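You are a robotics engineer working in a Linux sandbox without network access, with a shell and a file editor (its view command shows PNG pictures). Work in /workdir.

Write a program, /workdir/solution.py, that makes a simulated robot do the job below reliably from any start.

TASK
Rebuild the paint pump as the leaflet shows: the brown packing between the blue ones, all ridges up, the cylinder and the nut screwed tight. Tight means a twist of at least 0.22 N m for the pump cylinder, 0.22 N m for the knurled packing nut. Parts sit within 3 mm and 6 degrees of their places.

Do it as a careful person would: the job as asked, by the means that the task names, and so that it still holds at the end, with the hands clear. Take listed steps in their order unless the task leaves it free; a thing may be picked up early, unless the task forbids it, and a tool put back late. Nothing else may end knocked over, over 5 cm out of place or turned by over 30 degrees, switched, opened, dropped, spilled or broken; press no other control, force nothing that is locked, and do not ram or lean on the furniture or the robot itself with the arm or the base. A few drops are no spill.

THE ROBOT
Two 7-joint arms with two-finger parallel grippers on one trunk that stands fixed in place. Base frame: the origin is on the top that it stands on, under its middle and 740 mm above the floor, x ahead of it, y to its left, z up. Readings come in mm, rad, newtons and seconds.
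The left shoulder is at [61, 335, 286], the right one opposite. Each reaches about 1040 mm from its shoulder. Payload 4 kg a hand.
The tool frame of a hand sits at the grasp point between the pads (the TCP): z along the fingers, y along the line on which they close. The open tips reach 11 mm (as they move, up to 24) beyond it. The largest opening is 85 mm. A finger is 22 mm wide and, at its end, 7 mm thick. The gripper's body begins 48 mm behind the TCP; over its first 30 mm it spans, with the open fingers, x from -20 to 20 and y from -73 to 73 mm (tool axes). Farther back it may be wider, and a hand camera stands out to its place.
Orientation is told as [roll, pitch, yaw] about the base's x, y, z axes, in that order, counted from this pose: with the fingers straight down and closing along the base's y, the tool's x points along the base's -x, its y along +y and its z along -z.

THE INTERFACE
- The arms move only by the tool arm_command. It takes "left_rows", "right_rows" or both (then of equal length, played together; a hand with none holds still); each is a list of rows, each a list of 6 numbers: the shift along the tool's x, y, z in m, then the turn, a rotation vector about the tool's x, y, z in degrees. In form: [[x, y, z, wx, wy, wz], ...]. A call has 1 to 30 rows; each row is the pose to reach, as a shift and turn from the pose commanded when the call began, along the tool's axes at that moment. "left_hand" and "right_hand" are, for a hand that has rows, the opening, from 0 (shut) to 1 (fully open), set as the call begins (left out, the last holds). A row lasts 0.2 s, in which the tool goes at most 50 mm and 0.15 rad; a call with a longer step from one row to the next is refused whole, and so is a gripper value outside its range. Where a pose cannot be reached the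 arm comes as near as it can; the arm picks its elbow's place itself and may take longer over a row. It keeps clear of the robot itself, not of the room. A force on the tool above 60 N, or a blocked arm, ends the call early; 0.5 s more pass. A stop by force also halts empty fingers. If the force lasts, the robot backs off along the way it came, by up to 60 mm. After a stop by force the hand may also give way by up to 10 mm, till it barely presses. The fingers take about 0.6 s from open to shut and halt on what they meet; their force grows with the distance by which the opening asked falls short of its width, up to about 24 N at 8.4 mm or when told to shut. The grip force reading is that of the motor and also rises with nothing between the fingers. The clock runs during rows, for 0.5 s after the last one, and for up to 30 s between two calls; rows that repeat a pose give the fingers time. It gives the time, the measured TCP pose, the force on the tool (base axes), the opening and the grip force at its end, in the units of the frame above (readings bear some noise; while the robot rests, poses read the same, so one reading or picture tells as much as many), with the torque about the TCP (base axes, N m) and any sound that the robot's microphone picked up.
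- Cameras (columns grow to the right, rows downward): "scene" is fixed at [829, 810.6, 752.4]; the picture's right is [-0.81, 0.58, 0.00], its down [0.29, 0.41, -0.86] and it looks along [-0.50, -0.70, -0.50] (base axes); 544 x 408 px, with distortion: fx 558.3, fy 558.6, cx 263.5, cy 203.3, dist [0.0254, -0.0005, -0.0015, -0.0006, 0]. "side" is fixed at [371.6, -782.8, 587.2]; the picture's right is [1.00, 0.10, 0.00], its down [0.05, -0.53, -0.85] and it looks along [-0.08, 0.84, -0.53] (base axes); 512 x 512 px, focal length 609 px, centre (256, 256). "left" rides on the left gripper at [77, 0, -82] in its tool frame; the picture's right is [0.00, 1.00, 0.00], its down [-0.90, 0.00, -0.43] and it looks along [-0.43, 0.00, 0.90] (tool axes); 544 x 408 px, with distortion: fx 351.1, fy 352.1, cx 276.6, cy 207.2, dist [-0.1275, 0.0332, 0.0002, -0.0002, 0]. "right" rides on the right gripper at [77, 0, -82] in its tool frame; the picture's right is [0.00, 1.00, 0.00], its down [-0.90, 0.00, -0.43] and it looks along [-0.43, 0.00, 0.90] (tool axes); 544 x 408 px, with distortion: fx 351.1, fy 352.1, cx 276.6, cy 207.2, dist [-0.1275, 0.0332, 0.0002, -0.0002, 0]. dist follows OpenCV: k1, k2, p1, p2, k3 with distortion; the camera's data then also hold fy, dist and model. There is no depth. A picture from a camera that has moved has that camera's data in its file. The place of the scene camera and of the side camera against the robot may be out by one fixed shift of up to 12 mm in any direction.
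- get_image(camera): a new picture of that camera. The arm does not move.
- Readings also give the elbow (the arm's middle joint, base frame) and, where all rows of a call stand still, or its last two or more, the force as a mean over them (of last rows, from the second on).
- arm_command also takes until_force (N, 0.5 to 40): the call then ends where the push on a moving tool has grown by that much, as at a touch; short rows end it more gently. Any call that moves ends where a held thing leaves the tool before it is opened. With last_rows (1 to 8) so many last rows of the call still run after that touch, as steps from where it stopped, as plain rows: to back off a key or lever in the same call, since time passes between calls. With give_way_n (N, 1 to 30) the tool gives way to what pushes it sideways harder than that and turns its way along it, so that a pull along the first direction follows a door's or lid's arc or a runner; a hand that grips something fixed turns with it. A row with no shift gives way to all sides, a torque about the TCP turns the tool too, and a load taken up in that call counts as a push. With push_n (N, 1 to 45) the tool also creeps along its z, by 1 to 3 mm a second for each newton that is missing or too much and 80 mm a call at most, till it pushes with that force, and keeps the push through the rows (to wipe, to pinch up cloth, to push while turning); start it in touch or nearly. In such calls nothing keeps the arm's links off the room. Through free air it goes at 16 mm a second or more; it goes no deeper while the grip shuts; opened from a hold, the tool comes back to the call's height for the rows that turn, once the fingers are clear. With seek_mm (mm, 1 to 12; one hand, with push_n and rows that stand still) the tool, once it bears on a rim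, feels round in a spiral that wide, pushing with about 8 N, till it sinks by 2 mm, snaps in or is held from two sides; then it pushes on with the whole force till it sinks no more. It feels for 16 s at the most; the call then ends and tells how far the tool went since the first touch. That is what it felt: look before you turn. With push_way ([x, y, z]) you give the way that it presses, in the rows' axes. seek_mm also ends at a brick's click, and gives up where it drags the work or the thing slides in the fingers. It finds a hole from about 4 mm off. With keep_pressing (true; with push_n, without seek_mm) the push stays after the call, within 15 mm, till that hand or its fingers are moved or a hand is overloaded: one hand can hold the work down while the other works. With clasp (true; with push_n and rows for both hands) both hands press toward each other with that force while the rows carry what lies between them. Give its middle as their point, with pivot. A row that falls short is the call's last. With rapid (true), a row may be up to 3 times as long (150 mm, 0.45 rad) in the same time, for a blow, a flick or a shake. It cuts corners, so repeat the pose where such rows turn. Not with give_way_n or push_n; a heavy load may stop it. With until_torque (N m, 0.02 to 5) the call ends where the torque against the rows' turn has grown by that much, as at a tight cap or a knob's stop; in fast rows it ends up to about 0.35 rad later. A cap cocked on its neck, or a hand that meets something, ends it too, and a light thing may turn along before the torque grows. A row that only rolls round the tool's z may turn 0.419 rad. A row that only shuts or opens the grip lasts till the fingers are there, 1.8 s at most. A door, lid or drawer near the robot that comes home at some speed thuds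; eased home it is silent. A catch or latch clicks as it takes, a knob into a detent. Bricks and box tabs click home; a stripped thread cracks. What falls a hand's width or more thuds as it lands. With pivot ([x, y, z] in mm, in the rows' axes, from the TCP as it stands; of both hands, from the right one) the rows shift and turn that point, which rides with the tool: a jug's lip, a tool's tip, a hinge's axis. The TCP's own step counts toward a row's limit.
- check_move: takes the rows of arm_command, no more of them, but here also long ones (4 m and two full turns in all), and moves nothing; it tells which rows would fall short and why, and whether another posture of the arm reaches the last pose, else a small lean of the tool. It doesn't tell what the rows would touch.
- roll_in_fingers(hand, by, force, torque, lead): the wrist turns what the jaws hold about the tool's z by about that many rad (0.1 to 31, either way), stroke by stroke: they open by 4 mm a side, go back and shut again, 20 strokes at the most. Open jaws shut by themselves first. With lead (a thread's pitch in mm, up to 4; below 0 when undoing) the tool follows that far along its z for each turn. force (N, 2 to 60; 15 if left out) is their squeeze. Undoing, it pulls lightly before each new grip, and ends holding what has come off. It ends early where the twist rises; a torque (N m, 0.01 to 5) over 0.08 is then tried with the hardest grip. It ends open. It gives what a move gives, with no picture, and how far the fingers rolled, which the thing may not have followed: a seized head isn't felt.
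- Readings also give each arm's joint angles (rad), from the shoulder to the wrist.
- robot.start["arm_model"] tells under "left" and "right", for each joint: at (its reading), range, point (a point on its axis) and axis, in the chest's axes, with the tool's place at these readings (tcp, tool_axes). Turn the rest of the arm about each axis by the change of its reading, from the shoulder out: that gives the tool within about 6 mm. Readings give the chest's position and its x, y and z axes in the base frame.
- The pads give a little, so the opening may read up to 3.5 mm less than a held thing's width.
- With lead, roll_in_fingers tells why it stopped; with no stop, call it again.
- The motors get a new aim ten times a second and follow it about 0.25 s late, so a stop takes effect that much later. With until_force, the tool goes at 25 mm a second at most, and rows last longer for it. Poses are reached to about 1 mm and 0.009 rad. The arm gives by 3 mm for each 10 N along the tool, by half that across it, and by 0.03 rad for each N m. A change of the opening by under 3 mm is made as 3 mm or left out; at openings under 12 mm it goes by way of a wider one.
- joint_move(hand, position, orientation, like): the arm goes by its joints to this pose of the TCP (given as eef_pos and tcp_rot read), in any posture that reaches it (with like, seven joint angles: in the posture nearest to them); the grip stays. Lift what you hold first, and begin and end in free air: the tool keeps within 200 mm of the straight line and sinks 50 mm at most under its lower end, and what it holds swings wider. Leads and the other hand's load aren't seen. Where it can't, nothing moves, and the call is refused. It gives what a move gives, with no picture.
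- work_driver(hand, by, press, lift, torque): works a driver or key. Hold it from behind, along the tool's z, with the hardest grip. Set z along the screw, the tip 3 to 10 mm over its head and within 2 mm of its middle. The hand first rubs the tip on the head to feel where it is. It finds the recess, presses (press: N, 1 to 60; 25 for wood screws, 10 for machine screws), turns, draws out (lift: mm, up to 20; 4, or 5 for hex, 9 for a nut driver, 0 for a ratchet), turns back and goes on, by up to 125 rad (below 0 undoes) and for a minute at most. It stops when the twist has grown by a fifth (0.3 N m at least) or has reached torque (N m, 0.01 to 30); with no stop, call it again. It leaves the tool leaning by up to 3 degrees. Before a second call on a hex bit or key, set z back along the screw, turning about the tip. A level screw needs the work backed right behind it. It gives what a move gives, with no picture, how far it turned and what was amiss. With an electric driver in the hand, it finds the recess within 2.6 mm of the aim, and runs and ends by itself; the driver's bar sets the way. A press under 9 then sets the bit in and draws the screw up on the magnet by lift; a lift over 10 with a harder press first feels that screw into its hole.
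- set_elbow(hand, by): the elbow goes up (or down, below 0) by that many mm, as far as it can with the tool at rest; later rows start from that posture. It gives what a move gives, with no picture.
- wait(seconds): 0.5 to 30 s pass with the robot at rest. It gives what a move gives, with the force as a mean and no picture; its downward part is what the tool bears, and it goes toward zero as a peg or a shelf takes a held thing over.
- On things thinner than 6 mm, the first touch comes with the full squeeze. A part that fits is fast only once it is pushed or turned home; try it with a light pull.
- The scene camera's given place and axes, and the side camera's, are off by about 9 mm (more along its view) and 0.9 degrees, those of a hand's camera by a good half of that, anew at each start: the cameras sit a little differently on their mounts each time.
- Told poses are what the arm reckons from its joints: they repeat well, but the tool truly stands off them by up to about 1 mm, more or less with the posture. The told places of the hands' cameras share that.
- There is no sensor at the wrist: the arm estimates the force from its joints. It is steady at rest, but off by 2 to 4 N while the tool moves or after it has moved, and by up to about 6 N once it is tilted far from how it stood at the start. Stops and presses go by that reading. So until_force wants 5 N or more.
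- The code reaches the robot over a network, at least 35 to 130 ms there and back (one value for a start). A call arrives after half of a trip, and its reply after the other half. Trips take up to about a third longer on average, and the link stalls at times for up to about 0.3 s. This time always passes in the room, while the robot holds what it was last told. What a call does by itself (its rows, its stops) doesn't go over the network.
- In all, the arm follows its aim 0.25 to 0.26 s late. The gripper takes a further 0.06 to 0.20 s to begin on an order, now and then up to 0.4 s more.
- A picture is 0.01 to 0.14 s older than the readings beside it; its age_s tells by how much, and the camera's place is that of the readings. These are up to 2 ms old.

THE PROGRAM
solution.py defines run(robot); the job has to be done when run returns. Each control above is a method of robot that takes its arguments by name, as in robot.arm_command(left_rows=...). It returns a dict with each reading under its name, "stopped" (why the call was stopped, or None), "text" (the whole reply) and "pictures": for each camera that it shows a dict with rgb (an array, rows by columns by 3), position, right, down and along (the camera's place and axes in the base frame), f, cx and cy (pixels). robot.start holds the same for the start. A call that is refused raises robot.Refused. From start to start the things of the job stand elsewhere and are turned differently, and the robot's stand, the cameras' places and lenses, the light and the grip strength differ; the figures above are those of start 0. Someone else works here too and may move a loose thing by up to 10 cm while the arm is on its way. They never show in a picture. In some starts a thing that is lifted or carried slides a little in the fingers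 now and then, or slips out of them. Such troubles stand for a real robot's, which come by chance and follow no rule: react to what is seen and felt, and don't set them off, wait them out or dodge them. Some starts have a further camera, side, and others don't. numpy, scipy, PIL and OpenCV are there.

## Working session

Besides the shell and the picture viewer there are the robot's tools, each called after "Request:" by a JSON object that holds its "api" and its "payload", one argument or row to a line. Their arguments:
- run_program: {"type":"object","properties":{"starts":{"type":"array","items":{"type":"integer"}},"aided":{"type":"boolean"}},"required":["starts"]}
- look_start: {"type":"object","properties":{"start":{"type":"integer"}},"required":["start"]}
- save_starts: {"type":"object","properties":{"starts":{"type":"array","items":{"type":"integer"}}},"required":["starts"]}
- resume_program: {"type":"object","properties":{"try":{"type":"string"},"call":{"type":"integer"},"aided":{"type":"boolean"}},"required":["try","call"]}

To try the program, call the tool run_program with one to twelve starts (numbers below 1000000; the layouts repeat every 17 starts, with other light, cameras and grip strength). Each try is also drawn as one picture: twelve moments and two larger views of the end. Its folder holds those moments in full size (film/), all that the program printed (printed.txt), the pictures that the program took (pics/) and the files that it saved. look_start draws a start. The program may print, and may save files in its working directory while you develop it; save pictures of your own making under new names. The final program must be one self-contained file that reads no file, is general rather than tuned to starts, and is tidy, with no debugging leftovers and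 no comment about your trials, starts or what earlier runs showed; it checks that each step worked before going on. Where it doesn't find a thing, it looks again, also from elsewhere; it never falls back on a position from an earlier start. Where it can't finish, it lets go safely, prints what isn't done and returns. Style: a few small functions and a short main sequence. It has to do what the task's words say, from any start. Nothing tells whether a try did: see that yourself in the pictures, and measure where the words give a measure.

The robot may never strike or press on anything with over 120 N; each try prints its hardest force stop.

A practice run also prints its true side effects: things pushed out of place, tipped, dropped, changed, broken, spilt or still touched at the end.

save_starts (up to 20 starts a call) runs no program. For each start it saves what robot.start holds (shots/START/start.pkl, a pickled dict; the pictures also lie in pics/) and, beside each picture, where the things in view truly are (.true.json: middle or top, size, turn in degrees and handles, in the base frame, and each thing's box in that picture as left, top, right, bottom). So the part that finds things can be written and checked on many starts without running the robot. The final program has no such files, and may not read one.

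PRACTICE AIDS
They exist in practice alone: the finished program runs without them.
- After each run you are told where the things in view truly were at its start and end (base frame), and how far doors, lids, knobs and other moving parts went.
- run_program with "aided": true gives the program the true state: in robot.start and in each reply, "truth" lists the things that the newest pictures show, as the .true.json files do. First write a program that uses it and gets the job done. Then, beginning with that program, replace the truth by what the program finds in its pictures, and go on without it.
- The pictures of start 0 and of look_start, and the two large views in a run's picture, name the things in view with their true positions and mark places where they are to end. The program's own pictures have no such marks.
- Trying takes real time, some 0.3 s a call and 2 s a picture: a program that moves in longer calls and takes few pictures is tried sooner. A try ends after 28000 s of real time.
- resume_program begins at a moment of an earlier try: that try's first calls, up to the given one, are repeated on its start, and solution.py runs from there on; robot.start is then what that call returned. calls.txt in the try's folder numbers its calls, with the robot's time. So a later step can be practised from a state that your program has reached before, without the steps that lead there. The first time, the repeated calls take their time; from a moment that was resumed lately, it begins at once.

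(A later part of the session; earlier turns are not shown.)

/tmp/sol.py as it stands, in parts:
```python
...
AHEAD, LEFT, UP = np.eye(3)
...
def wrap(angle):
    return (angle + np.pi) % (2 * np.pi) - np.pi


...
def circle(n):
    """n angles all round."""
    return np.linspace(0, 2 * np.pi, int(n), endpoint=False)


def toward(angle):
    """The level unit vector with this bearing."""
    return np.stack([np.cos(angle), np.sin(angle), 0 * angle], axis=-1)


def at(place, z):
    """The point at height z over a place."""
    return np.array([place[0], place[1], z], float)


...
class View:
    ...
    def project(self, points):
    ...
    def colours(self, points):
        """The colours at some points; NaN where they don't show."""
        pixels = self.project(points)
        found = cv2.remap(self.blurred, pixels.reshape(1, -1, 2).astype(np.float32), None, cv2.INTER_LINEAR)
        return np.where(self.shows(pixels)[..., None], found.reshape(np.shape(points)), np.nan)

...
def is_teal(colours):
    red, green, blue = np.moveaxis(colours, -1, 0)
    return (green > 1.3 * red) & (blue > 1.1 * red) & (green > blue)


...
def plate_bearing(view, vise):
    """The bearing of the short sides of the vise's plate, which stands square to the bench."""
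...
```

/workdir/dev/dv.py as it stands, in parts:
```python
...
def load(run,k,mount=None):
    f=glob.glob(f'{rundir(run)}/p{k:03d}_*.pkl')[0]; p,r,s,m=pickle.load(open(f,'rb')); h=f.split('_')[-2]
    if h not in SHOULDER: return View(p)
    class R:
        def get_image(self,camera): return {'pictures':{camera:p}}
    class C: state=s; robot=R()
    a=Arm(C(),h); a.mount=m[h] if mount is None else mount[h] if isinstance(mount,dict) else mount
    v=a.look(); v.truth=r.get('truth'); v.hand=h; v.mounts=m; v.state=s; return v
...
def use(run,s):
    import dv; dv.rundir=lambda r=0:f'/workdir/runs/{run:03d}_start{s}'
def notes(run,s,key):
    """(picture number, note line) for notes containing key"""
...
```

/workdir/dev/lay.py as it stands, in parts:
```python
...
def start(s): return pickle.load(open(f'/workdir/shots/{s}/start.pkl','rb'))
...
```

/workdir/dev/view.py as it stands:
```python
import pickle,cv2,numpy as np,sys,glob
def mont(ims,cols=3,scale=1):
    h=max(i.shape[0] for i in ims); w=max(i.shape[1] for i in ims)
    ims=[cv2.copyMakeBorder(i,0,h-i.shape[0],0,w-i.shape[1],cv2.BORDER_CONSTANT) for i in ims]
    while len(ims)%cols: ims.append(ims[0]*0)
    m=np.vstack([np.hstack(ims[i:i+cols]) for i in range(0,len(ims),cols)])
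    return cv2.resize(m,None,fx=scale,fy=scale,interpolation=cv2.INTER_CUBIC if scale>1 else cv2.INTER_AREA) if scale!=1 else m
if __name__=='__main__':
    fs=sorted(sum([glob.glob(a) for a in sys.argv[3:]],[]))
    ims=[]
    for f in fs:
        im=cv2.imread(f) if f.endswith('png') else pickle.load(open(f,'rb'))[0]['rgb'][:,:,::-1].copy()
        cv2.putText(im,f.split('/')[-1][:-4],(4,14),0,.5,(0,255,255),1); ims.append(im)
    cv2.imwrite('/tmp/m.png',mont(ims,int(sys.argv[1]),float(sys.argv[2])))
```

```bash
cd /workdir; python3 - <<'E'
import pickle
for s in (1006,1078):
    st=pickle.load(open(f'runs/040_start{s}/start.pkl','rb')); print(s,st['left_joint angles'],st['left_eef_pos'],st['left_elbow'])
E
grep -n -E ' l \[|REFUSED|# (cal|leaf)' runs/040_start1078/log.txt | sed 's/np.float64//g' | cut -c1-330 | head -40
```

```text
1006 [2.129, -0.398, 1.574, 2.014, 0.438, 1.161, 2.403] [364.3, 257.6, 244.3] [153.0, 457.0, 676.2]
1078 [2.007, -0.274, 1.539, 1.927, 0.291, 1.236, 2.574] [363.9, 257.8, 281.8] [116.1, 423.1, 692.9]
8:   # leaflet 0.29868913 [ 534.94 -237.18    0.  ] 52.750987083139755 39.0
11:   # cal [ 289.54 -317.2    10.73] 0.85 [-0.   -0.77 11.19] [ 0.28 -0.08 -0.05] [ 284.87 -316.85    0.  ] 0.261
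14:   # cal [ 287.1  -309.77    1.71] 0.83 [-0.89 -7.33  7.26] [ 0.32 -0.38 -0.11] [ 293.08 -314.44    0.  ] 0.353
17:   # cal [ 292.32 -313.7    -1.26] 0.82 [ 0.16 -6.43  6.66] [ 0.37 -0.69  0.07] [ 292.26 -313.9     0.  ] 0.325
20:   # cal [ 292.81 -314.69    0.38] 0.88 [-0.95 -7.65  6.41] [ 0.21 -0.41 -0.01] [ 292.85 -314.4     0.  ] 0.371
23:   # cal [ 292.23 -315.28   -0.26] 0.9 [-0.88 -8.66  6.16] [-0.02 -0.34 -0.16] [ 292.83 -314.75    0.  ] 0.369
26:   # cal [ 293.13 -314.53    0.22] 0.85 [-0.68 -8.53  6.18] [ 0.01 -0.39 -0.18] [ 292.85 -314.73    0.  ] 0.381
27:   # calibrated right [-0.71 -8.44  6.13] [ 0.03 -0.38 -0.19] [ 292.88 -314.74    0.  ] 0.32477496795023875
28:   # leaflet 0.33897856 [ 530.15 -243.96    0.  ] 53.8969026734014 39.0
35:  21   138   62.8 joint l [377.0, 208.2, 321.2] [-0.08, -0.04, 0.69] w 85.2 0.1 F [-1.0, 1.9, 0.9] q [2.0, -0.1, 1.5, 1.8, 0.2, 1.2, 1.9] like [-0.4, 1.0, -0.5, -0.7, -1.0, 0.1, -4.2] the left upper arm leant on something, up to 158 N hardest press of base, trunk or arm so far: 157 N stops so far: 1 stopped (left hand): the a
36:  22   142   64.4 joint l [378.0, 204.8, 322.9] [-0.09, -0.03, 0.72] w 85.2 0.1 F [-0.8, 2.2, 0.2] q [2.0, -0.1, 1.5, 1.8, 0.1, 1.2, 1.9] like [-0.4, 1.0, -0.5, -0.7, -0.9, 0.1, -4.2] the left upper arm leant on something, up to 132 N hardest press of base, trunk or arm so far: 157 N stops so far: 2 stopped (left hand): the a
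37:  23   147   68.2 joint l [377.5, 202.2, 324.4] [-0.09, -0.02, 0.72] w 85.2 0.0 F [-1.4, 0.7, 0.4] q [2.0, -0.1, 1.5, 1.8, 0.1, 1.3, 1.9] like [-0.4, 0.9, -0.4, -0.6, -0.8, 0.1, -4.1] the left upper arm leant on something, up to 148 N hardest press of base, trunk or arm so far: 157 N stops so far: 3 stopped (left hand): the a
38:  24   150   69.7 joint l [376.5, 197.1, 325.9] [-0.1, -0.01, 0.74] w 85.2 0.0 F [0.0, 1.3, 0.6] q [2.0, -0.1, 1.5, 1.8, 0.1, 1.2, 1.9] like [-0.4, 1.0, -0.5, -0.7, -1.0, 0.1, -4.2] the left upper arm leant on something, up to 141 N hardest press of base, trunk or arm so far: 157 N stops so far: 4 stopped (left hand): the arm
39:  25   155   73.2 joint l [377.8, 189.1, 332.0] [-0.12, 0.01, 0.82] w 85.2 0.1 F [-1.3, 1.0, -0.1] q [2.0, -0.1, 1.5, 1.8, 0.1, 1.3, 1.8] like [-0.4, 1.0, -0.5, -0.6, -0.9, 0.1, -4.1] the left upper arm leant on something, up to 148 N hardest press of base, trunk or arm so far: 157 N stops so far: 5 stopped (left hand): the a
40:  26   157   75.1 joint l [380.7, 182.4, 337.9] [-0.14, 0.04, 0.9] w 85.2 0.2 F [-1.2, -0.5, 0.0] q [2.0, -0.1, 1.5, 1.8, 0.1, 1.3, 1.7] like [-0.5, 1.0, -0.7, -0.7, -0.8, 0.1, -3.7] the left upper arm leant on something, up to 140 N hardest press of base, trunk or arm so far: 157 N stops so far: 6 stopped (left hand): the ar
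41:  27   162   79.0 joint l [382.6, 173.1, 344.7] [-0.15, 0.07, 0.99] w 85.2 0.0 F [-2.4, 1.7, 0.0] q [1.9, -0.1, 1.4, 1.8, 0.1, 1.3, 1.6] like [-0.5, 1.0, -0.7, -0.7, -0.8, 0.1, -3.7] the left upper arm leant on something, up to 220 N hardest press of base, trunk or arm so far: 220 N stops so far: 7 stopped (left hand): the ar
42:  28   164   80.1 joint l [382.6, 173.1, 344.7] [-0.15, 0.07, 0.99] w 85.2 0.1 F [-2.4, 2.0, 0.1] q [1.9, -0.1, 1.4, 1.8, 0.1, 1.3, 1.6] like [-0.5, 1.0, -0.7, -0.7, -0.8, 0.1, -3.7] the left upper arm leant on something, up to 208 N hardest press of base, trunk or arm so far: 220 N stops so far: 8 stopped (left hand): the ar
43:  29   175   89.8 joint l [382.6, 173.1, 344.7] [-0.15, 0.07, 0.99] w 85.2 0.1 F [-2.5, 1.7, 0.0] q [1.9, -0.1, 1.4, 1.8, 0.1, 1.3, 1.6] like [-0.5, 0.9, -0.7, -0.7, -0.8, 0.1, -3.6] the left upper arm leant on something, up to 208 N hardest press of base, trunk or arm so far: 220 N stops so far: 9 stopped (left hand): the ar
44:  30   178   90.9 joint l [382.6, 173.1, 344.7] [-0.15, 0.07, 0.99] w 85.2 0.0 F [-2.3, 1.8, 0.1] q [1.9, -0.1, 1.4, 1.8, 0.1, 1.3, 1.6] like [-0.5, 1.0, -0.7, -0.6, -0.8, 0.2, -3.6] the left upper arm leant on something, up to 206 N hardest press of base, trunk or arm so far: 220 N stops so far: 10 stopped (left hand): the a
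45:  31   180   92.5 joint l [382.6, 173.1, 344.7] [-0.15, 0.07, 0.99] w 85.2 0.1 F [-2.3, 1.9, 0.0] q [1.9, -0.1, 1.4, 1.8, 0.1, 1.3, 1.6] like [-0.5, 0.9, -0.7, -0.7, -0.7, 0.1, -3.5] the left upper arm leant on something, up to 206 N hardest press of base, trunk or arm so far: 220 N stops so far: 11 stopped (left hand): the a
46:  32   182   93.6 joint l [382.6, 173.1, 344.7] [-0.15, 0.07, 0.99] w 85.2 0.0 F [-2.3, 2.0, -0.1] q [1.9, -0.1, 1.4, 1.8, 0.1, 1.3, 1.6] like [-1.2, 1.0, -2.6, -0.6, 0.8, 0.1, 1.0] the left upper arm leant on something, up to 205 N hardest press of base, trunk or arm so far: 220 N stops so far: 12 stopped (left hand): the ar
47:  33   191  101.7 joint l [382.6, 173.1, 344.7] [-0.15, 0.07, 0.99] w 85.2 0.0 F [-2.3, 1.7, 0.2] q [1.9, -0.1, 1.4, 1.8, 0.1, 1.3, 1.6] like [-1.2, 1.0, -2.5, -0.6, 0.8, 0.2, 1.0] the left upper arm leant on something, up to 205 N hardest press of base, trunk or arm so far: 220 N stops so far: 13 stopped (left hand): the arm
48:  34   195  102.8 joint l [382.6, 173.1, 344.7] [-0.15, 0.07, 0.99] w 85.2 0.1 F [-2.5, 1.8, 0.1] q [1.9, -0.1, 1.4, 1.8, 0.1, 1.3, 1.6] like [-1.3, 1.0, -2.6, -0.6, 0.8, 0.1, 0.9] the left upper arm leant on something, up to 204 N hardest press of base, trunk or arm so far: 220 N stops so far: 14 stopped (left hand): the arm
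49:  35   197  103.9 joint l [382.6, 173.1, 344.7] [-0.15, 0.07, 0.99] w 85.2 0.1 F [-2.5, 1.7, 0.1] q [1.9, -0.1, 1.4, 1.8, 0.1, 1.3, 1.6] like [-1.2, 1.0, -2.5, -0.5, 0.8, 0.2, 0.9] the left upper arm leant on something, up to 204 N hardest press of base, trunk or arm so far: 220 N stops so far: 15 stopped (left hand): the arm
50:  36   205  111.0 joint l [382.6, 173.2, 344.8] [-0.15, 0.07, 0.99] w 85.2 0.0 F [-2.4, 1.8, 0.1] q [1.9, -0.1, 1.4, 1.8, 0.1, 1.3, 1.6] like [-0.6, 1.0, -0.9, -0.8, -0.6, 0.2, -3.4] the left upper arm leant on something, up to 203 N hardest press of base, trunk or arm so far: 220 N stops so far: 16 stopped (left hand): the a
51:  37   207  112.1 joint l [382.6, 173.2, 344.8] [-0.15, 0.07, 0.99] w 85.2 0.1 F [-2.5, 1.8, 0.1] q [1.9, -0.1, 1.4, 1.8, 0.1, 1.3, 1.6] like [-0.6, 1.0, -0.8, -0.8, -0.6, 0.1, -3.3] the left upper arm leant on something, up to 202 N hardest press of base, trunk or arm so far: 220 N stops so far: 17 stopped (left hand): the a
52:  38   209  113.7 joint l [382.6, 173.2, 344.8] [-0.15, 0.07, 0.99] w 85.2 0.1 F [-2.4, 1.8, 0.0] q [1.9, -0.1, 1.4, 1.8, 0.1, 1.3, 1.6] like [-0.7, 1.1, -0.9, -0.9, -0.6, 0.2, -3.2] the left upper arm leant on something, up to 202 N hardest press of base, trunk or arm so far: 220 N stops so far: 18 stopped (left hand): the a
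53:  39   212  115.3 joint l [382.6, 173.2, 344.8] [-0.15, 0.07, 0.99] w 85.2 0.2 F [-2.3, 1.8, 0.0] q [1.9, -0.1, 1.4, 1.8, 0.1, 1.3, 1.6] like [-0.7, 1.1, -1.0, -0.9, -0.7, 0.1, -3.3] the left upper arm leant on something, up to 201 N hardest press of base, trunk or arm so far: 220 N stops so far: 19 stopped (left hand): the a
54:  40   214  117.0 joint l [382.6, 173.2, 344.8] [-0.15, 0.07, 0.99] w 85.2 0.0 F [-2.4, 1.8, 0.2] q [1.9, -0.1, 1.4, 1.8, 0.1, 1.3, 1.6] like [-0.5, 0.9, -1.0, -0.7, -0.5, 0.1, -3.3] the left upper arm leant on something, up to 201 N hardest press of base, trunk or arm so far: 220 N stops so far: 20 stopped (left hand): the a
55:  41   225  126.7 joint l [382.6, 173.2, 344.8] [-0.15, 0.07, 0.99] w 85.2 0.1 F [-2.0, 1.9, 0.1] q [1.9, -0.1, 1.4, 1.8, 0.1, 1.3, 1.6] like [-0.5, 0.8, -1.1, -0.6, -0.4, 0.0, -3.3] the left upper arm leant on something, up to 201 N hardest press of base, trunk or arm so far: 220 N stops so far: 21 stopped (left hand): the a
56:  42   227  127.8 joint l [382.6, 173.2, 344.8] [-0.15, 0.07, 0.99] w 85.2 0.2 F [-2.3, 1.8, 0.2] q [1.9, -0.1, 1.4, 1.8, 0.1, 1.3, 1.6] like [-0.5, 0.9, -1.1, -0.7, -0.5, 0.1, -3.2] the left upper arm leant on something, up to 199 N hardest press of base, trunk or arm so far: 220 N stops so far: 22 stopped (left hand): the a
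57:  43   228  128.9 joint l [382.6, 173.2, 344.8] [-0.15, 0.07, 0.99] w 85.2 0.1 F [-2.3, 1.6, 0.2] q [1.9, -0.1, 1.4, 1.8, 0.1, 1.3, 1.6] like [-0.5, 0.9, -1.0, -0.7, -0.4, -0.0, -3.3] the left upper arm leant on something, up to 199 N hardest press of base, trunk or arm so far: 220 N stops so far: 23 stopped (left hand): the 
58:  44   230  130.0 joint l [382.6, 173.2, 344.8] [-0.15, 0.07, 0.99] w 85.2 0.0 F [-2.3, 1.6, 0.0] q [1.9, -0.1, 1.4, 1.8, 0.1, 1.3, 1.6] like [-0.6, 0.9, -1.2, -0.7, -0.2, 0.1, -3.2] the left upper arm leant on something, up to 199 N hardest press of base, trunk or arm so far: 220 N stops so far: 24 stopped (left hand): the a
59:  45   238  136.5 joint l [382.6, 173.2, 344.8] [-0.15, 0.07, 0.99] w 85.2 0.0 F [-2.1, 1.9, 0.2] q [1.9, -0.1, 1.4, 1.8, 0.1, 1.3, 1.6] like [-0.5, 0.9, -1.2, -0.7, -0.2, 0.0, -3.2] the left upper arm leant on something, up to 198 N hardest press of base, trunk or arm so far: 220 N stops so far: 25 stopped (left hand): the a
60:  46   241  137.6 joint l [382.6, 173.2, 344.8] [-0.15, 0.07, 0.99] w 85.2 0.1 F [-2.2, 1.8, 0.1] q [1.9, -0.1, 1.4, 1.8, 0.1, 1.3, 1.6] like [-0.6, 0.9, -1.3, -0.7, -0.1, 0.0, -3.2] the left upper arm leant on something, up to 197 N hardest press of base, trunk or arm so far: 220 N stops so far: 26 stopped (left hand): the a
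61:  47   242  138.7 joint l [382.6, 173.2, 344.8] [-0.15, 0.07, 0.99] w 85.2 0.1 F [-2.3, 1.6, 0.2] q [1.9, -0.1, 1.4, 1.8, 0.1, 1.3, 1.6] like [-0.5, 0.9, -1.2, -0.8, -0.2, 0.1, -3.1] the left upper arm leant on something, up to 197 N hardest press of base, trunk or arm so far: 220 N stops so far: 27 stopped (left hand): the a
62:  48   244  139.8 joint l [382.6, 173.2, 344.8] [-0.15, 0.07, 0.99] w 85.2 0.0 F [-2.2, 1.6, 0.2] q [1.9, -0.1, 1.4, 1.8, 0.1, 1.3, 1.6] like [-0.4, 1.0, -0.9, -0.7, -0.6, 0.1, -3.6] the left upper arm leant on something, up to 197 N hardest press of base, trunk or arm so far: 220 N stops so far: 28 stopped (left hand): the a
63:  49   255  149.5 joint l [382.6, 173.2, 344.8] [-0.15, 0.07, 0.99] w 85.2 0.1 F [-2.3, 1.5, 0.3] q [1.9, -0.1, 1.4, 1.8, 0.1, 1.3, 1.6] like [-0.3, 1.0, -0.8, -0.6, -0.7, 0.1, -3.5] the left upper arm leant on something, up to 197 N hardest press of base, trunk or arm so far: 220 N stops so far: 29 stopped (left hand): the a
64:  50   257  150.6 joint l [382.6, 173.2, 344.8] [-0.15, 0.07, 0.99] w 85.2 0.0 F [-2.5, 1.6, 0.2] q [1.9, -0.1, 1.4, 1.8, 0.1, 1.3, 1.6] like [-0.3, 0.9, -0.8, -0.6, -0.6, 0.1, -3.5] the left upper arm leant on something, up to 195 N hardest press of base, trunk or arm so far: 220 N stops so far: 30 stopped (left hand): the a
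65:  51   258  151.7 joint l [382.6, 173.2, 344.8] [-0.15, 0.07, 0.99] w 85.2 0.1 F [-2.3, 1.5, 0.3] q [1.9, -0.1, 1.4, 1.8, 0.1, 1.3, 1.6] like [-0.5, 1.0, -0.8, -0.6, -0.6, 0.0, -3.5] the left upper arm leant on something, up to 195 N hardest press of base, trunk or arm so far: 220 N stops so far: 31 stopped (left hand): the a
```

View /workdir/runs/040_start1078/film.png

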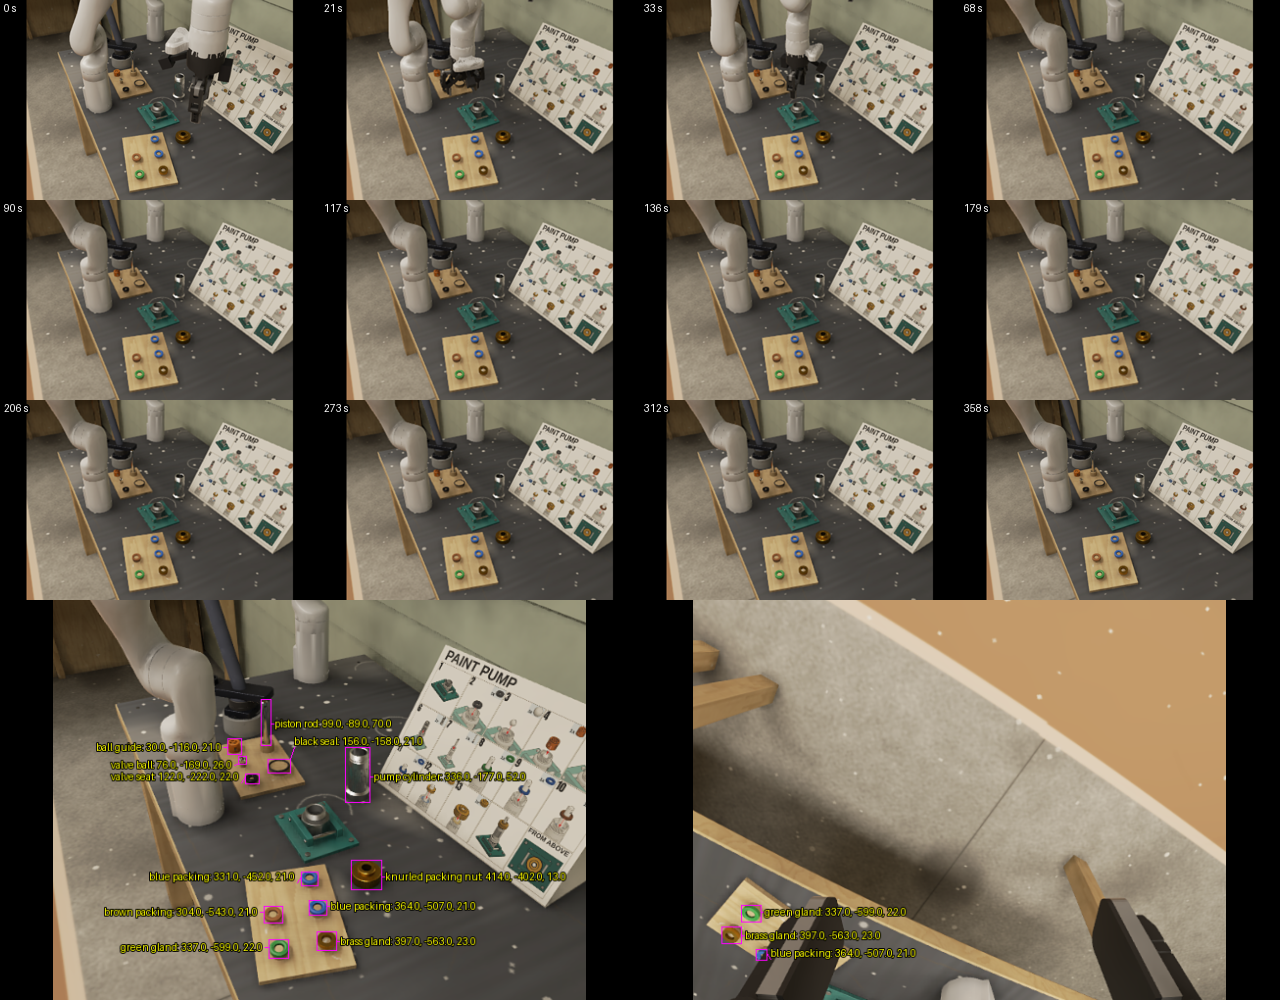

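```bash
cd /workdir; sed -n 35p runs/040_start1078/log.txt | cut -c150-; echo; for s in 60 63; do echo == $s; grep -n -B2 -A1 -E 'stopped \(' runs/040_start$s/log.txt | grep -v "rose to" | sed 's/np.float64//g; s/hardest press.*stops so far/../' | cut -c1-300 | head -32; done; grep -l "leant on" runs/*/log.txt
```

```text
 1.0, -0.5, -0.7, -1.0, 0.1, -4.2] the left upper arm leant on something, up to 158 N hardest press of base, trunk or arm so far: 157 N stops so far: 1 stopped (left hand): the arm was blocked (upper arm on something outside); the commanded pose is now the measured one

== 60
7-   6 picture 3 right
8-   # leaflet 0.24513833 [ 489.32 -180.95    0.  ] 47.313240312354814 37.0
9:   7    26   14.3 joint l [219.1, 355.9, 279.2] [-0.11, 0.2, 0.12] w 85.3 0.0 F [0.4, -1.6, 0.3] q [-1.8, -0.4, -1.0, 2.1, -0.3, 1.5, -2.4] the left wrist leant on something, up to 28 N stops so far: 1 stopped (left hand): the arm was blocked (hand on something outside); the commanded pose is now 
10-   8    32   17.5 joint l [184.5, 355.4, 257.9] [-0.23, 0.14, -0.16] w 85.3 0.0 F [0.1, 2.4, 2.8] q [-1.7, -0.4, -0.9, 2.2, -0.3, 1.4, -2.0] the left wrist leant on something, up to 20 N stops so far: 1
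11:   9    34   19.4 joint l [166.8, 376.7, 264.4] [-0.22, 0.13, -0.13] w 85.3 0.1 F [-0.6, 2.8, -1.4] q [-1.8, -0.4, -0.8, 2.2, -0.2, 1.5, -1.9] like [-0.3, 0.2, 0.2, -0.1, 0.2, -0.1, 0.2] the left wrist leant on something, up to 47 N ..: 2 stopped (left hand): the arm was blocked (hand on somethin
12:  10    37   20.9 joint l [161.1, 399.6, 272.2] [-0.22, 0.11, -0.1] w 85.3 0.2 F [-1.3, 0.6, -0.2] q [-1.8, -0.3, -0.7, 2.2, -0.2, 1.5, -1.9] like [-0.6, 0.4, 0.2, -0.3, 0.3, 0.0, 0.3] the left wrist leant on something, up to 31 N ..: 3 stopped (left hand): the arm was blocked (hand on something 
13:  11    39   22.1 joint l [157.7, 406.7, 274.6] [-0.21, 0.11, -0.11] w 85.3 0.1 F [-0.3, 1.1, 1.4] q [-1.8, -0.3, -0.7, 2.2, -0.2, 1.5, -1.8] like [0.0, 0.3, 0.7, -0.3, 0.2, -0.1, 0.5] the left wrist leant on something, up to 49 N ..: 4 stopped (left hand): the arm was blocked (hand on something 
14:  12    41   23.4 joint l [155.9, 409.4, 275.2] [-0.21, 0.11, -0.11] w 85.3 0.0 F [-2.2, 0.0, -0.3] q [-1.8, -0.3, -0.7, 2.2, -0.2, 1.5, -1.8] like [-0.0, 0.2, 0.5, -0.2, 0.1, -0.1, 0.5] the left wrist leant on something, up to 44 N ..: 5 stopped (left hand): the arm was blocked; the commanded po
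15:  13    43   24.4 joint l [154.9, 412.0, 275.8] [-0.2, 0.11, -0.12] w 85.3 0.0 F [-1.9, -1.4, 0.2] q [-1.8, -0.3, -0.7, 2.2, -0.2, 1.5, -1.8] like [-0.0, 0.3, 0.7, -0.3, 0.2, -0.1, 0.5] the left wrist leant on something, up to 44 N ..: 6 stopped (left hand): the arm was blocked (hand on something
16:  14    47   26.6 joint l [142.2, 412.5, 280.4] [-0.19, 0.1, -0.13] w 85.3 0.1 F [-0.4, -0.3, 1.4] q [-1.8, -0.4, -0.6, 2.2, -0.1, 1.5, -1.8] like [0.0, 0.2, 0.6, -0.2, 0.2, -0.1, 0.5] the left wrist leant on something, up to 34 N ..: 7 stopped (left hand): the arm was blocked (hand on something 
17-  15    52   28.9 joint l [-4.1, 603.2, 320.1] [-0.0, -0.0, -0.04] w 85.3 0.1 F [-0.2, -1.2, 1.2] q [-1.9, -0.1, -0.1, 1.9, -0.0, 1.3, -1.3] ..: 7
--
42-  28   157   71.0 joint r [6.9, -781.6, 293.1] [0.05, -0.12, 1.6] w 85.3 0.0 F [-0.1, -0.1, -2.1] q [-1.7, 0.4, -0.0, 1.3, 0.1, 1.5, 0.1] ..: 7
43-  29   159   72.2 joint r [-49.7, -797.5, 320.2] [0.0, 0.0, 1.35] w 85.3 0.1 F [-0.5, -0.5, -2.4] q [-1.8, 0.4, 0.1, 1.3, -0.0, 1.4, 0.0] ..: 7
44:  30   171   77.6 joint l [67.3, 546.8, 305.0] [0.04, 0.14, -0.64] w 85.3 0.2 F [-5.1, -2.7, 4.5] q [-1.9, -0.3, -0.3, 2.1, -0.0, 1.2, -0.9] like [-0.1, -0.1, -0.4, 0.1, -0.1, -0.0, 0.1] ..: 8, the hardest at 60 N stopped (left hand): the force on the tool passed its limit at 60 N (the readings a
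45:  31   177   80.1 joint l [121.8, 496.7, 305.9] [0.09, 0.16, -0.74] w 85.3 0.0 F [-1.8, -1.0, 1.2] q [-1.9, -0.5, -0.4, 2.2, -0.1, 1.3, -0.9] like [-0.0, -0.2, -0.4, 0.0, -0.2, 0.1, -0.1] ..: 9, the hardest at 60 N stopped (left hand): the force on the tool passed its limit at 60 N (the readings 
46-  32   185   84.4 joint l [191.4, 343.8, 265.6] [-0.16, 0.34, -0.77] w 85.3 0.2 F [-0.2, -0.7, 0.3] q [-1.7, -0.6, -1.1, 2.1, -0.2, 1.5, -1.7] ..: 9, the hardest at 60 N
--
167-   # fit pump cylinder after call 119
168- 120   484  231.7 joint l [174.6, 177.0, 291.4] [0.25, -0.24, 2.51] w 56.3 0.0 F [-1.0, -1.8, -1.1] q [-1.1, -0.3, -1.2, 2.0, -0.4, 1.6, 0.6] ..: 9, the hardest at 60 N
169: 121   487  233.8 joint l [159.4, 420.9, 262.5] [-0.26, -0.08, -2.72] w 56.3 0.0 F [-1.6, -0.2, -0.3] q [-1.2, -0.4, -0.6, 2.3, 0.0, 1.2, 0.3] like [-0.2, 0.2, -0.0, -0.0, 0.0, 0.0, -0.1] ..: 10, the hardest at 60 N stopped (left hand): the force on the tool passed its limit at 60 N (the reading
170: 122   490  235.5 joint l [145.2, 434.2, 264.8] [-0.2, -0.04, -2.56] w 56.3 0.2 F [-2.2, -1.7, -0.7] q [-1.3, -0.4, -0.5, 2.3, 0.0, 1.2, 0.3] like [-0.2, 0.5, 0.4, -0.2, 0.0, 0.1, -0.2] ..: 11, the hardest at 60 N stopped (left hand): the force on the tool passed its limit at 60 N (the readings 
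171- 123   494  237.5 joint l [124.8, 485.2, 308.5] [0.03, 0.07, -1.83] w 56.3 0.1 F [-11.5, -41.8, -1.3] q [-1.5, -0.4, -0.1, 2.1, -0.1, 1.3, 0.1] ..: 11, the hardest at 60 N
172: 124   497  239.4 joint l [128.8, 488.6, 306.2] [0.09, 0.13, -1.82] w 56.3 0.0 F [-0.6, -1.1, 1.6] q [-1.5, -0.4, -0.1, 2.2, -0.1, 1.3, 0.1] like [0.5, 0.1, -0.9, -0.0, -0.0, 0.2, 0.2] ..: 12, the hardest at 71 N stopped (left hand): the force on the tool passed its limit at 71 N (the readings a
173: 125   501  241.7 joint l [155.7, 448.3, 299.0] [0.06, 0.1, -2.1] w 56.3 0.1 F [-1.2, -0.5, -0.1] q [-1.4, -0.5, -0.2, 2.2, -0.2, 1.3, 0.2] like [0.3, 0.2, -0.8, -0.1, 0.0, 0.2, 0.0] ..: 13, the hardest at 71 N stopped (left hand): the force on the tool passed its limit at 66 N (the readings are
174- 126   505  245.1 joint l [235.0, 276.6, 281.7] [-0.04, -0.16, 3.09] w 56.3 0.1 F [-1.9, -0.4, 0.2] q [-1.2, -0.4, -1.0, 2.1, -0.2, 1.4, 0.3] ..: 13, the hardest at 71 N
--
201-   # inspect pump cylinder [ 0.35 -0.42  0.  ] 0.77 0.93
202- 148   589  285.0 joint l [195.8, 350.0, 307.6] [-0.12, -0.23, -2.84] w 56.3 0.1 F [-2.9, 0.2, 1.2] q [-1.2, -0.3, -0.8, 2.1, -0.1, 1.5, 0.2] ..: 13, the hardest at 71 N
203: 149   592  286.6 joint l [148.1, 419.3, 286.9] [-0.11, -0.14, -2.56] w 56.3 0.2 F [-1.1, -2.0, 1.6] q [-1.4, -0.4, -0.5, 2.2, -0.0, 1.4, 0.4] like [-0.4, 0.2, 0.2, 0.0, 0.1, -0.1, -0.0] ..: 14, the hardest at 71 N stopped (left hand): the force on the tool passed its limit at 60 N (the readings
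204: 150   595  288.4 joint l [117.2, 459.3, 298.4] [-0.07, -0.04, -2.18] w 56.3 0.1 F [-1.6, -0.6, 1.4] q [-1.5, -0.4, -0.3, 2.2, -0.0, 1.4, 0.3] like [-0.2, 0.3, 0.2, -0.2, 0.1, -0.1, -0.3] ..: 15, the hardest at 71 N stopped (left hand): the force on the tool passed its limit at 60 N (the reading
205- 151   598  290.0 joint l [-4.0, 602.5, 319.6] [0.01, -0.0, -1.34] w 56.3 0.2 F [-0.6, -0.9, 1.5] q [-1.7, -0.1, 0.1, 1.9, -0.0, 1.3, 0.0] ..: 15, the hardest at 71 N
== 63
runs/040_start1006/log.txt
runs/040_start1078/log.txt
runs/040_start60/log.txt
```

```bash
cd /workdir; python3 - <<'E'
import pickle,glob,numpy as np
rows={}
for f in glob.glob('shots/*/start.pkl')+glob.glob('runs/0[34]*/start.pkl'):
    s=int(f.split('/')[1].split('start')[-1]); st=pickle.load(open(f,'rb'))
    if st['clock']==0: rows[s]=(st['left_joint angles'],st['right_joint angles'],st['left_elbow'])
B=[3,4,5,7,9,11]
for s in sorted(rows,key=lambda s:(s%17,s)):
    if s%17 in B: print(s%17,s,np.round(rows[s][0],1),np.round(rows[s][2]),np.round(rows[s][1],1))
print(len(rows),[ (s,np.round(rows[s][0],1),np.round(rows[s][1],1)) for s in rows if s%17 not in B and (rows[s][0][1]<0 or rows[s][1][1]<0)])
E
```

```text
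3 3 [-1.8 -0.5 -1.5  2.  -0.5  1.2 -2.7] [ 92. 141. 660.] [-0.4  0.2  0.3  1.4 -0.1  1.5 -2.4]
3 37 [-1.8 -0.7 -1.3  2.  -0.7  1.4 -2.5] [118.  69. 611.] [-0.6  0.4  0.2  1.4 -0.1  1.4 -2.4]
3 54 [-2.  -1.  -1.   1.9 -0.8  1.8 -2.1] [199.  -2. 504.] [-0.   0.6  0.7  1.3 -0.4  1.4 -2.4]
3 1006 [ 2.1 -0.4  1.6  2.   0.4  1.2  2.4] [153. 457. 676.] [ 0.   0.1  0.6  1.7 -0.1  1.3 -2.5]
3 1023 [-1.8 -0.4 -1.7  2.   2.7 -1.2  0.3] [ 86. 172. 675.] [-0.4  0.3  0.4  1.3 -0.1  1.5 -2.3]
3 1040 [-1.8 -0.5 -1.4  1.9 -0.5  1.3 -2.6] [ 92. 119. 649.] [-0.6  0.4  0.2  1.5 -0.1  1.3 -2.4]
3 1057 [-1.8 -0.5 -1.5  2.  -0.5  1.3 -2.6] [ 97. 122. 650.] [-0.   0.3  0.6  1.5 -0.2  1.4 -2.5]
3 1074 [-1.8 -0.6 -1.4  2.  -0.6  1.4 -2.5] [114.  79. 619.] [-0.3  0.2  0.4  1.6 -0.1  1.4 -2.4]
4 4 [-1.8 -0.7 -1.3  1.9 -0.6  1.5 -2.5] [113.  71. 614.] [ 0.1  0.4  0.7  1.6 -0.2  1.2 -2.5]
4 38 [-1.9 -0.8 -1.3  2.  -0.7  1.5 -2.4] [139.  39. 579.] [ 0.5  0.3  1.1  1.6 -0.3  1.4 -2.5]
4 1007 [-1.7 -0.5 -1.4  1.8 -0.5  1.4 -2.7] [ 84. 121. 650.] [-0.6  0.4  0.2  1.4 -0.1  1.3 -2.4]
4 1024 [-1.8 -0.6 -1.3  1.9 -0.6  1.4 -2.5] [106.  83. 624.] [-0.4  0.4  0.4  1.4 -0.2  1.3 -2.4]
4 1041 [-2.  -1.  -1.   1.9 -0.8  1.8 -2.1] [200.  -2. 503.] [-0.2  0.4  0.5  1.6 -0.2  1.2 -2.4]
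4 1058 [-1.8 -0.7 -1.3  2.  -0.7  1.4 -2.4] [123.  61. 603.] [ 0.2  0.4  0.9  1.5 -0.3  1.4 -2.5]
4 1075 [-1.8 -0.6 -1.3  1.9 -0.6  1.4 -2.5] [105.  87. 626.] [-0.1  0.4  0.6  1.5 -0.2  1.3 -2.4]
5 5 [-1.8 -0.4 -1.7  2.   2.7 -1.2  0.3] [ 86. 175. 676.] [-0.1  0.4  0.7  1.4 -0.2  1.5 -2.4]
5 39 [-1.8 -0.7 -1.3  2.  -0.7  1.4 -2.4] [128.  54. 596.] [-0.1  0.3  0.5  1.5 -0.1  1.4 -2.5]
5 1008 [-1.8 -0.5 -1.4  1.9 -0.5  1.4 -2.6] [ 91. 109. 643.] [-0.   0.4  0.7  1.5 -0.3  1.3 -2.4]
5 1025 [-1.8 -0.6 -1.4  2.  -0.6  1.3 -2.6] [105.  99. 635.] [-0.3  0.2  0.4  1.5 -0.1  1.5 -2.4]
5 1042 [-1.8 -0.6 -1.3  1.9 -0.6  1.5 -2.6] [ 97.  94. 633.] [-0.3  0.5  0.6  1.4 -0.3  1.4 -2.3]
5 1059 [-1.8 -0.6 -1.4  2.  -0.6  1.3 -2.6] [107.  93. 631.] [ 0.4  0.1  0.9  1.7 -0.1  1.4 -2.6]
5 1076 [-1.7 -0.5 -1.4  1.9 -0.5  1.4 -2.7] [ 85. 125. 653.] [-0.3  0.3  0.4  1.6 -0.1  1.3 -2.4]
7 7 [-1.8 -0.6 -1.4  2.  -0.6  1.3 -2.6] [107.  94. 631.] [ 0.2  0.4  0.9  1.5 -0.3  1.4 -2.5]
7 41 [-1.7 -0.5 -1.4  1.8 -0.5  1.4 -2.7] [ 80. 135. 658.] [-0.5  0.4  0.2  1.4 -0.1  1.3 -2.4]
7 58 [ 2.1 -0.4  1.6  2.   0.4  1.2  2.4] [153. 457. 676.] [-0.4  0.4  0.4  1.4 -0.2  1.4 -2.3]
7 1010 [-1.7 -0.4 -1.6  1.9 -0.4  1.3 -2.8] [ 76. 174. 677.] [-0.2  0.5  0.5  1.4 -0.2  1.3 -2.4]
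7 1027 [-1.7 -0.6 -1.3  1.8 -0.5  1.5 -2.6] [ 89. 105. 641.] [-0.3  0.2  0.4  1.6 -0.1  1.4 -2.4]
7 1044 [-1.8 -0.6 -1.4  2.  -0.6  1.3 -2.5] [108.  90. 628.] [ 0.   0.3  0.8  1.4 -0.2  1.5 -2.4]
7 1061 [-1.8 -0.6 -1.2  1.8 -0.6  1.6 -2.6] [ 96.  93. 632.] [-0.1  0.3  0.6  1.5 -0.2  1.4 -2.5]
7 1078 [ 2.  -0.3  1.5  1.9  0.3  1.2  2.6] [116. 423. 693.] [-0.1  0.5  0.6  1.4 -0.2  1.4 -2.4]
9 9 [-1.9 -0.9 -1.   1.8 -0.8  1.8 -2.2] [174.  14. 540.] [ 0.5  0.3  1.1  1.7 -0.3  1.3 -2.5]
9 43 [-1.7 -0.5 -1.4  1.9 -0.5  1.4 -2.7] [ 82. 133. 657.] [ 0.2  0.2  0.7  1.7 -0.2  1.2 -2.6]
9 60 [-1.8 -0.6 -1.3  1.9 -0.6  1.5 -2.6] [ 97.  94. 633.] [-0.5  0.4  0.2  1.4 -0.1  1.3 -2.4]
9 1012 [-1.7 -0.5 -1.4  1.9 -0.5  1.4 -2.7] [ 81. 133. 657.] [-0.2  0.4  0.6  1.4 -0.2  1.4 -2.4]
9 1029 [-1.7 -0.5 -1.4  1.8 -0.5  1.4 -2.7] [ 82. 124. 652.] [-0.6  0.4  0.2  1.4 -0.1  1.4 -2.4]
9 1046 [-1.8 -0.3 -1.7  2.   2.8 -1.2  0.3] [ 85. 188. 681.] [ 0.7  0.2  1.2  1.6 -0.2  1.5 -2.7]
9 1063 [-1.7 -0.4 -1.4  1.7 -0.4  1.5 -2.8] [ 63. 171. 676.] [ 0.1  0.3  0.8  1.5 -0.2  1.4 -2.5]
9 1080 [-1.8 -0.5 -1.4  1.9 -0.5  1.3 -2.6] [ 93. 117. 647.] [-0.   0.5  0.7  1.4 -0.3  1.3 -2.4]
11 11 [-1.8 -0.5 -1.5  2.  -0.5  1.2 -2.7] [ 92. 141. 660.] [-0.4  0.   0.1  1.7 -0.   1.5 -2.6]
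11 45 [-1.7 -0.4 -1.4  1.8 -0.4  1.5 -2.8] [ 67. 159. 670.] [ 0.   0.1  0.6  1.7 -0.1  1.4 -2.5]
11 62 [-1.8 -0.6 -1.4  2.  -0.6  1.3 -2.6] [102. 106. 640.] [ 0.4  0.2  1.   1.6 -0.2  1.4 -2.5]
11 1014 [-1.8 -0.7 -1.3  2.  -0.7  1.4 -2.5] [118.  69. 611.] [-0.3  0.3  0.4  1.5 -0.1  1.3 -2.4]
11 1031 [-1.8 -0.6 -1.4  1.9 -0.6  1.4 -2.6] [ 93. 105. 640.] [-0.3  0.5  0.5  1.4 -0.2  1.3 -2.4]
11 1048 [-1.8 -0.7 -1.3  1.9 -0.6  1.5 -2.5] [114.  71. 613.] [-0.1  0.5  0.6  1.4 -0.3  1.3 -2.4]
11 1065 [-1.9 -0.9 -1.   1.8 -0.7  1.8 -2.3] [163.  24. 556.] [-0.4  0.4  0.3  1.4 -0.1  1.4 -2.4]
11 1082 [-1.7 -0.5 -1.4  1.8 -0.5  1.4 -2.7] [ 81. 126. 654.] [-0.3  0.3  0.5  1.5 -0.1  1.3 -2.4]
87 [(14, array([ 2.3, -0.7,  1.4,  1.8,  0.6,  1.5,  2.1]), array([-0.3,  0.5, -0.9,  1.5,  0.4,  1.4,  2.5])), (1015, array([ 0. ,  0.4, -0.7,  1.5,  0.3,  1.4,  2.4]), array([ 2.1, -0.5,  1.3,  1.7,  0.5,  1.6,  2.3])), (1018, array([ 0.3,  0.6, -0.4,  1.1,  0.2,  1.5,  2.5]), array([ 1.9, -0.6,  1.1,  1.8,  0.5,  1.6,  2.3])), (10, array([ 0.6,  0.4, -0.1,  1.1,  0. ,  1.6,  2.5]), array([ 2. , -0.6,  1.2,  1.8,  0.5,  1.6,  2.3]))]
```

```bash
cd /workdir; cat > /tmp/t7.py <<'E'
import sys; sys.path.insert(0,'/workdir/dev')
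from dv import *
import dv,re,glob
ims=[]
for run,s in ((40,60),(40,1078),(37,54),(40,59)):
    use(run,s)
    v=notes(run,s,'vise')[0][1]; vise=np.array(re.findall(r'\[(.*?)\]',v)[1].split(),float)
    view=load(run,1); side=plate_bearing(view,vise); print(s,np.degrees(side),vise)
    im=view.rgb[:,:,::-1].copy()
    for sd,col in ((side,(255,0,255)),(np.pi/4 if s%17 in (3,4,5,7,9,11) else 0,(0,255,255))):
        d,l=57*toward(sd),70*toward(sd+np.pi/2)
        px=view.project(at(vise,8)+np.array([d+l,d-l,-d-l,-d+l]))
        cv2.polylines(im,[np.round(px).astype(np.int32)],True,col,1)
    u,w=np.round(view.project(at(vise,8))).astype(int)
    ims.append(cv2.resize(cv2.getRectSubPix(im,(220,220),(float(u),float(w))),None,fx=2,fy=2,interpolation=cv2.INTER_CUBIC))
cv2.imwrite('/tmp/plate.png',np.vstack([np.hstack(ims[:2]),np.hstack(ims[2:])]))
E
python3 /tmp/t7.py
```

```text
60 37.0 [ 283.18 -315.95   16.84]
1078 39.0 [ 290.85 -310.36   12.19]
54 40.0 [ 290.92 -319.71    9.03]
59 0.0 [119.03 -75.42  -8.32]
```

View /tmp/plate.png

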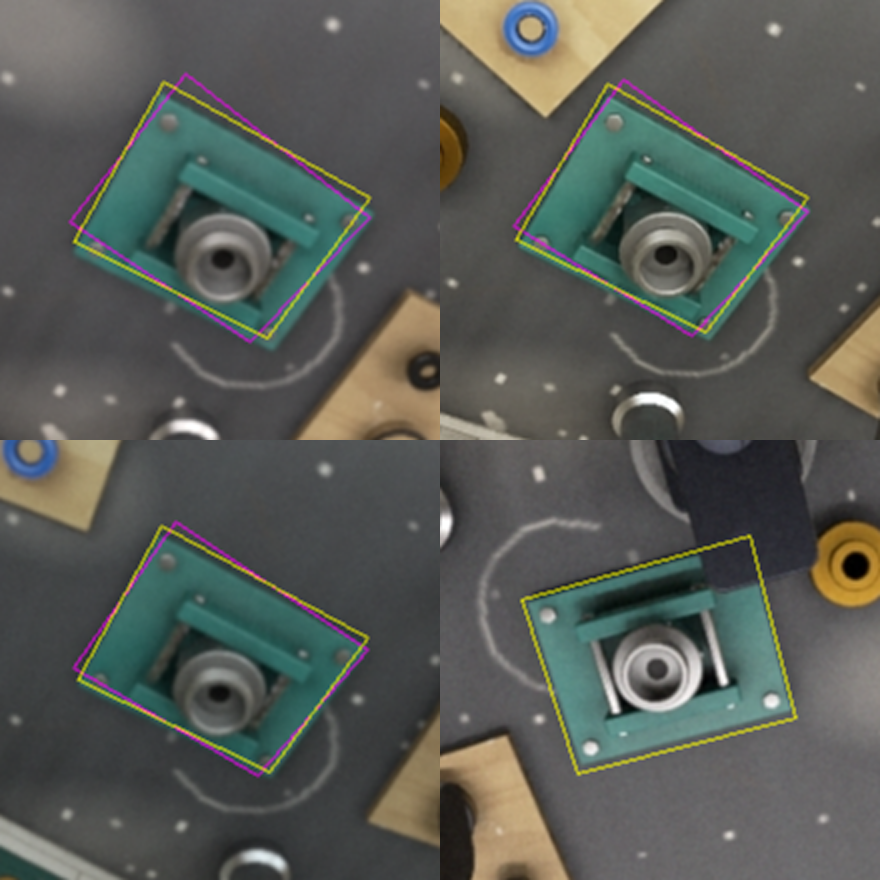

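```bash
cd /workdir; cat > /tmp/t8.py <<'E'
import sys; sys.path.insert(0,'/workdir/dev')
from dv import *
import dv,re,glob
def pb2(view, vise):
    def share(side, margin):
        steps = np.linspace(-1, 1, 21)[:, None]
        deep, long = (57 + margin) * toward(side), (70 + margin) * toward(side + np.pi / 2)
        rim = np.vstack([steps * deep + long, steps * deep - long, steps * long + deep, steps * long - deep])
        return is_teal(view.colours(vise+8*UP + rim)).mean()
    return max(circle(360)[:180], key=lambda side: sum(share(side, -m) - share(side, m) for m in (2, 4, 7)))
def pb3(view, vise):
    def size(side):
        return np.ptp(np.percentile(plate @ toward(side), [0.5, 99.5]))
    steps = np.arange(-110, 110.0, 1.5)
    points = at(vise, 8) + steps[:, None, None] * LEFT + steps[:, None] * AHEAD
    plate = points[is_teal(view.colours(points))]
    return min(circle(720)[:360], key=lambda side: 1.2 * size(side) + size(side + np.pi / 2))
def pb4(view, vise):
    steps = np.arange(-110, 110.0)
    points = at(vise, 8) + steps[:, None, None] * LEFT + steps[:, None] * AHEAD
    teal = is_teal(view.colours(points))
    dy, dx = np.gradient(cv2.GaussianBlur(teal.astype(float), (0, 0), 2.5))
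    side = np.angle(((dx + 1j * dy) ** 4).sum()) / 4
    return min(side, side + np.pi / 2, key=lambda side: np.std(points[teal] @ toward(side)))
for d in sorted(glob.glob('/workdir/runs/03[127]_*')+glob.glob('/workdir/runs/040_*')):
    run,s=int(d.split('/')[-1][:3]),int(d.split('start')[1]); use(run,s)
    try: n,v=notes(run,s,'vise')[-1]
    except: continue
    vise=np.array(re.findall(r'\[(.*?)\]',v)[1].split(),float)
    view=load(run,n); ref=np.pi/4 if s%17 in (3,4,5,7,9,11) else 0
    print(run,s,[round(float(np.degrees(wrap(2*(f(view,vise)-ref))/2)),1) for f in (plate_bearing,pb2,pb3,pb4)])
E
python3 /tmp/t8.py | paste - - 
```

```text
Traceback (most recent call last):
  File "/tmp/t8.py", line 31, in <module>
    print(run,s,[round(float(np.degrees(wrap(2*(f(view,vise)-ref))/2)),1) for f in (plate_bearing,pb2,pb3,pb4)])
                                                ~^^^^^^^^^^^
  File "/tmp/t8.py", line 21, in pb4
    teal = is_teal(view.colours(points))
                   ~~~~~~~~~~~~^^^^^^^^
  File "<string>", line 194, in colours
cv2.error: OpenCV(4.12.0) /io/opencv/modules/imgproc/src/imgwarp.cpp:1713: error: (-215:Assertion failed) dst.cols < SHRT_MAX && dst.rows < SHRT_MAX && src.cols < SHRT_MAX && src.rows < SHRT_MAX in function 'remap'
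```

```bash
cd /workdir; sed -i 's/np.arange(-110, 110.0)$/np.arange(-110, 110.0, 1.5)/; s/(0, 0), 2.5/(0, 0), 2/' /tmp/t8.py; python3 /tmp/t8.py | paste - - 
```

```text
31 0 [-1.0, 0.0, 0.5, -0.1]	31 14 [0.0, 0.0, 0.0, -0.2]
31 3 [-1.0, -1.0, -1.0, -0.4]	31 9 [-1.0, 0.0, 0.0, 0.2]
32 34 [0.0, 0.0, 0.0, 0.6]	32 35 [0.0, 0.0, 0.0, -0.3]
32 36 [0.0, 0.0, 0.0, -0.5]	32 37 [0.0, 0.0, 0.0, -0.1]
32 38 [-1.0, -2.0, -0.5, 0.1]	32 39 [0.0, 0.0, 0.5, 0.3]
32 40 [0.0, 0.0, 0.0, 0.0]	32 41 [1.0, 0.0, 0.0, -0.4]
37 42 [0.0, 0.0, 0.0, 0.1]	37 43 [-1.0, -1.0, -1.0, -0.2]
37 44 [0.0, 0.0, 0.0, 0.3]	37 45 [1.0, 0.0, 1.0, 0.1]
37 46 [-1.0, -1.0, -1.0, 0.1]	37 47 [-1.0, -2.0, 0.0, 0.5]
37 48 [0.0, 0.0, 1.5, 0.2]	37 49 [0.0, 0.0, 0.0, -0.7]
37 50 [0.0, 0.0, 0.0, -0.7]	37 52 [1.0, 1.0, -1.5, 0.2]
37 54 [-5.0, 0.0, -0.5, -0.5]	37 58 [-1.0, 0.0, 0.0, -0.2]
40 1006 [0.0, 0.0, 0.0, 0.8]	40 1078 [-6.0, 1.0, 0.0, -0.1]
40 59 [0.0, 0.0, 0.5, -0.7]	40 60 [-8.0, 0.0, 0.0, 0.3]
40 61 [1.0, 1.0, 1.0, 0.5]	40 62 [-1.0, 0.0, 0.5, 0.2]
40 63 [1.0, -1.0, 0.0, 0.1]	40 64 [0.0, 0.0, 1.5, -0.1]
40 65 [1.0, -2.0, 0.0, 0.8]	40 66 [0.0, 0.0, 0.0, -0.0]
40 67 [0.0, 0.0, -1.0, -0.5]	40 68 [0.0, 0.0, 0.0, -0.7]
```

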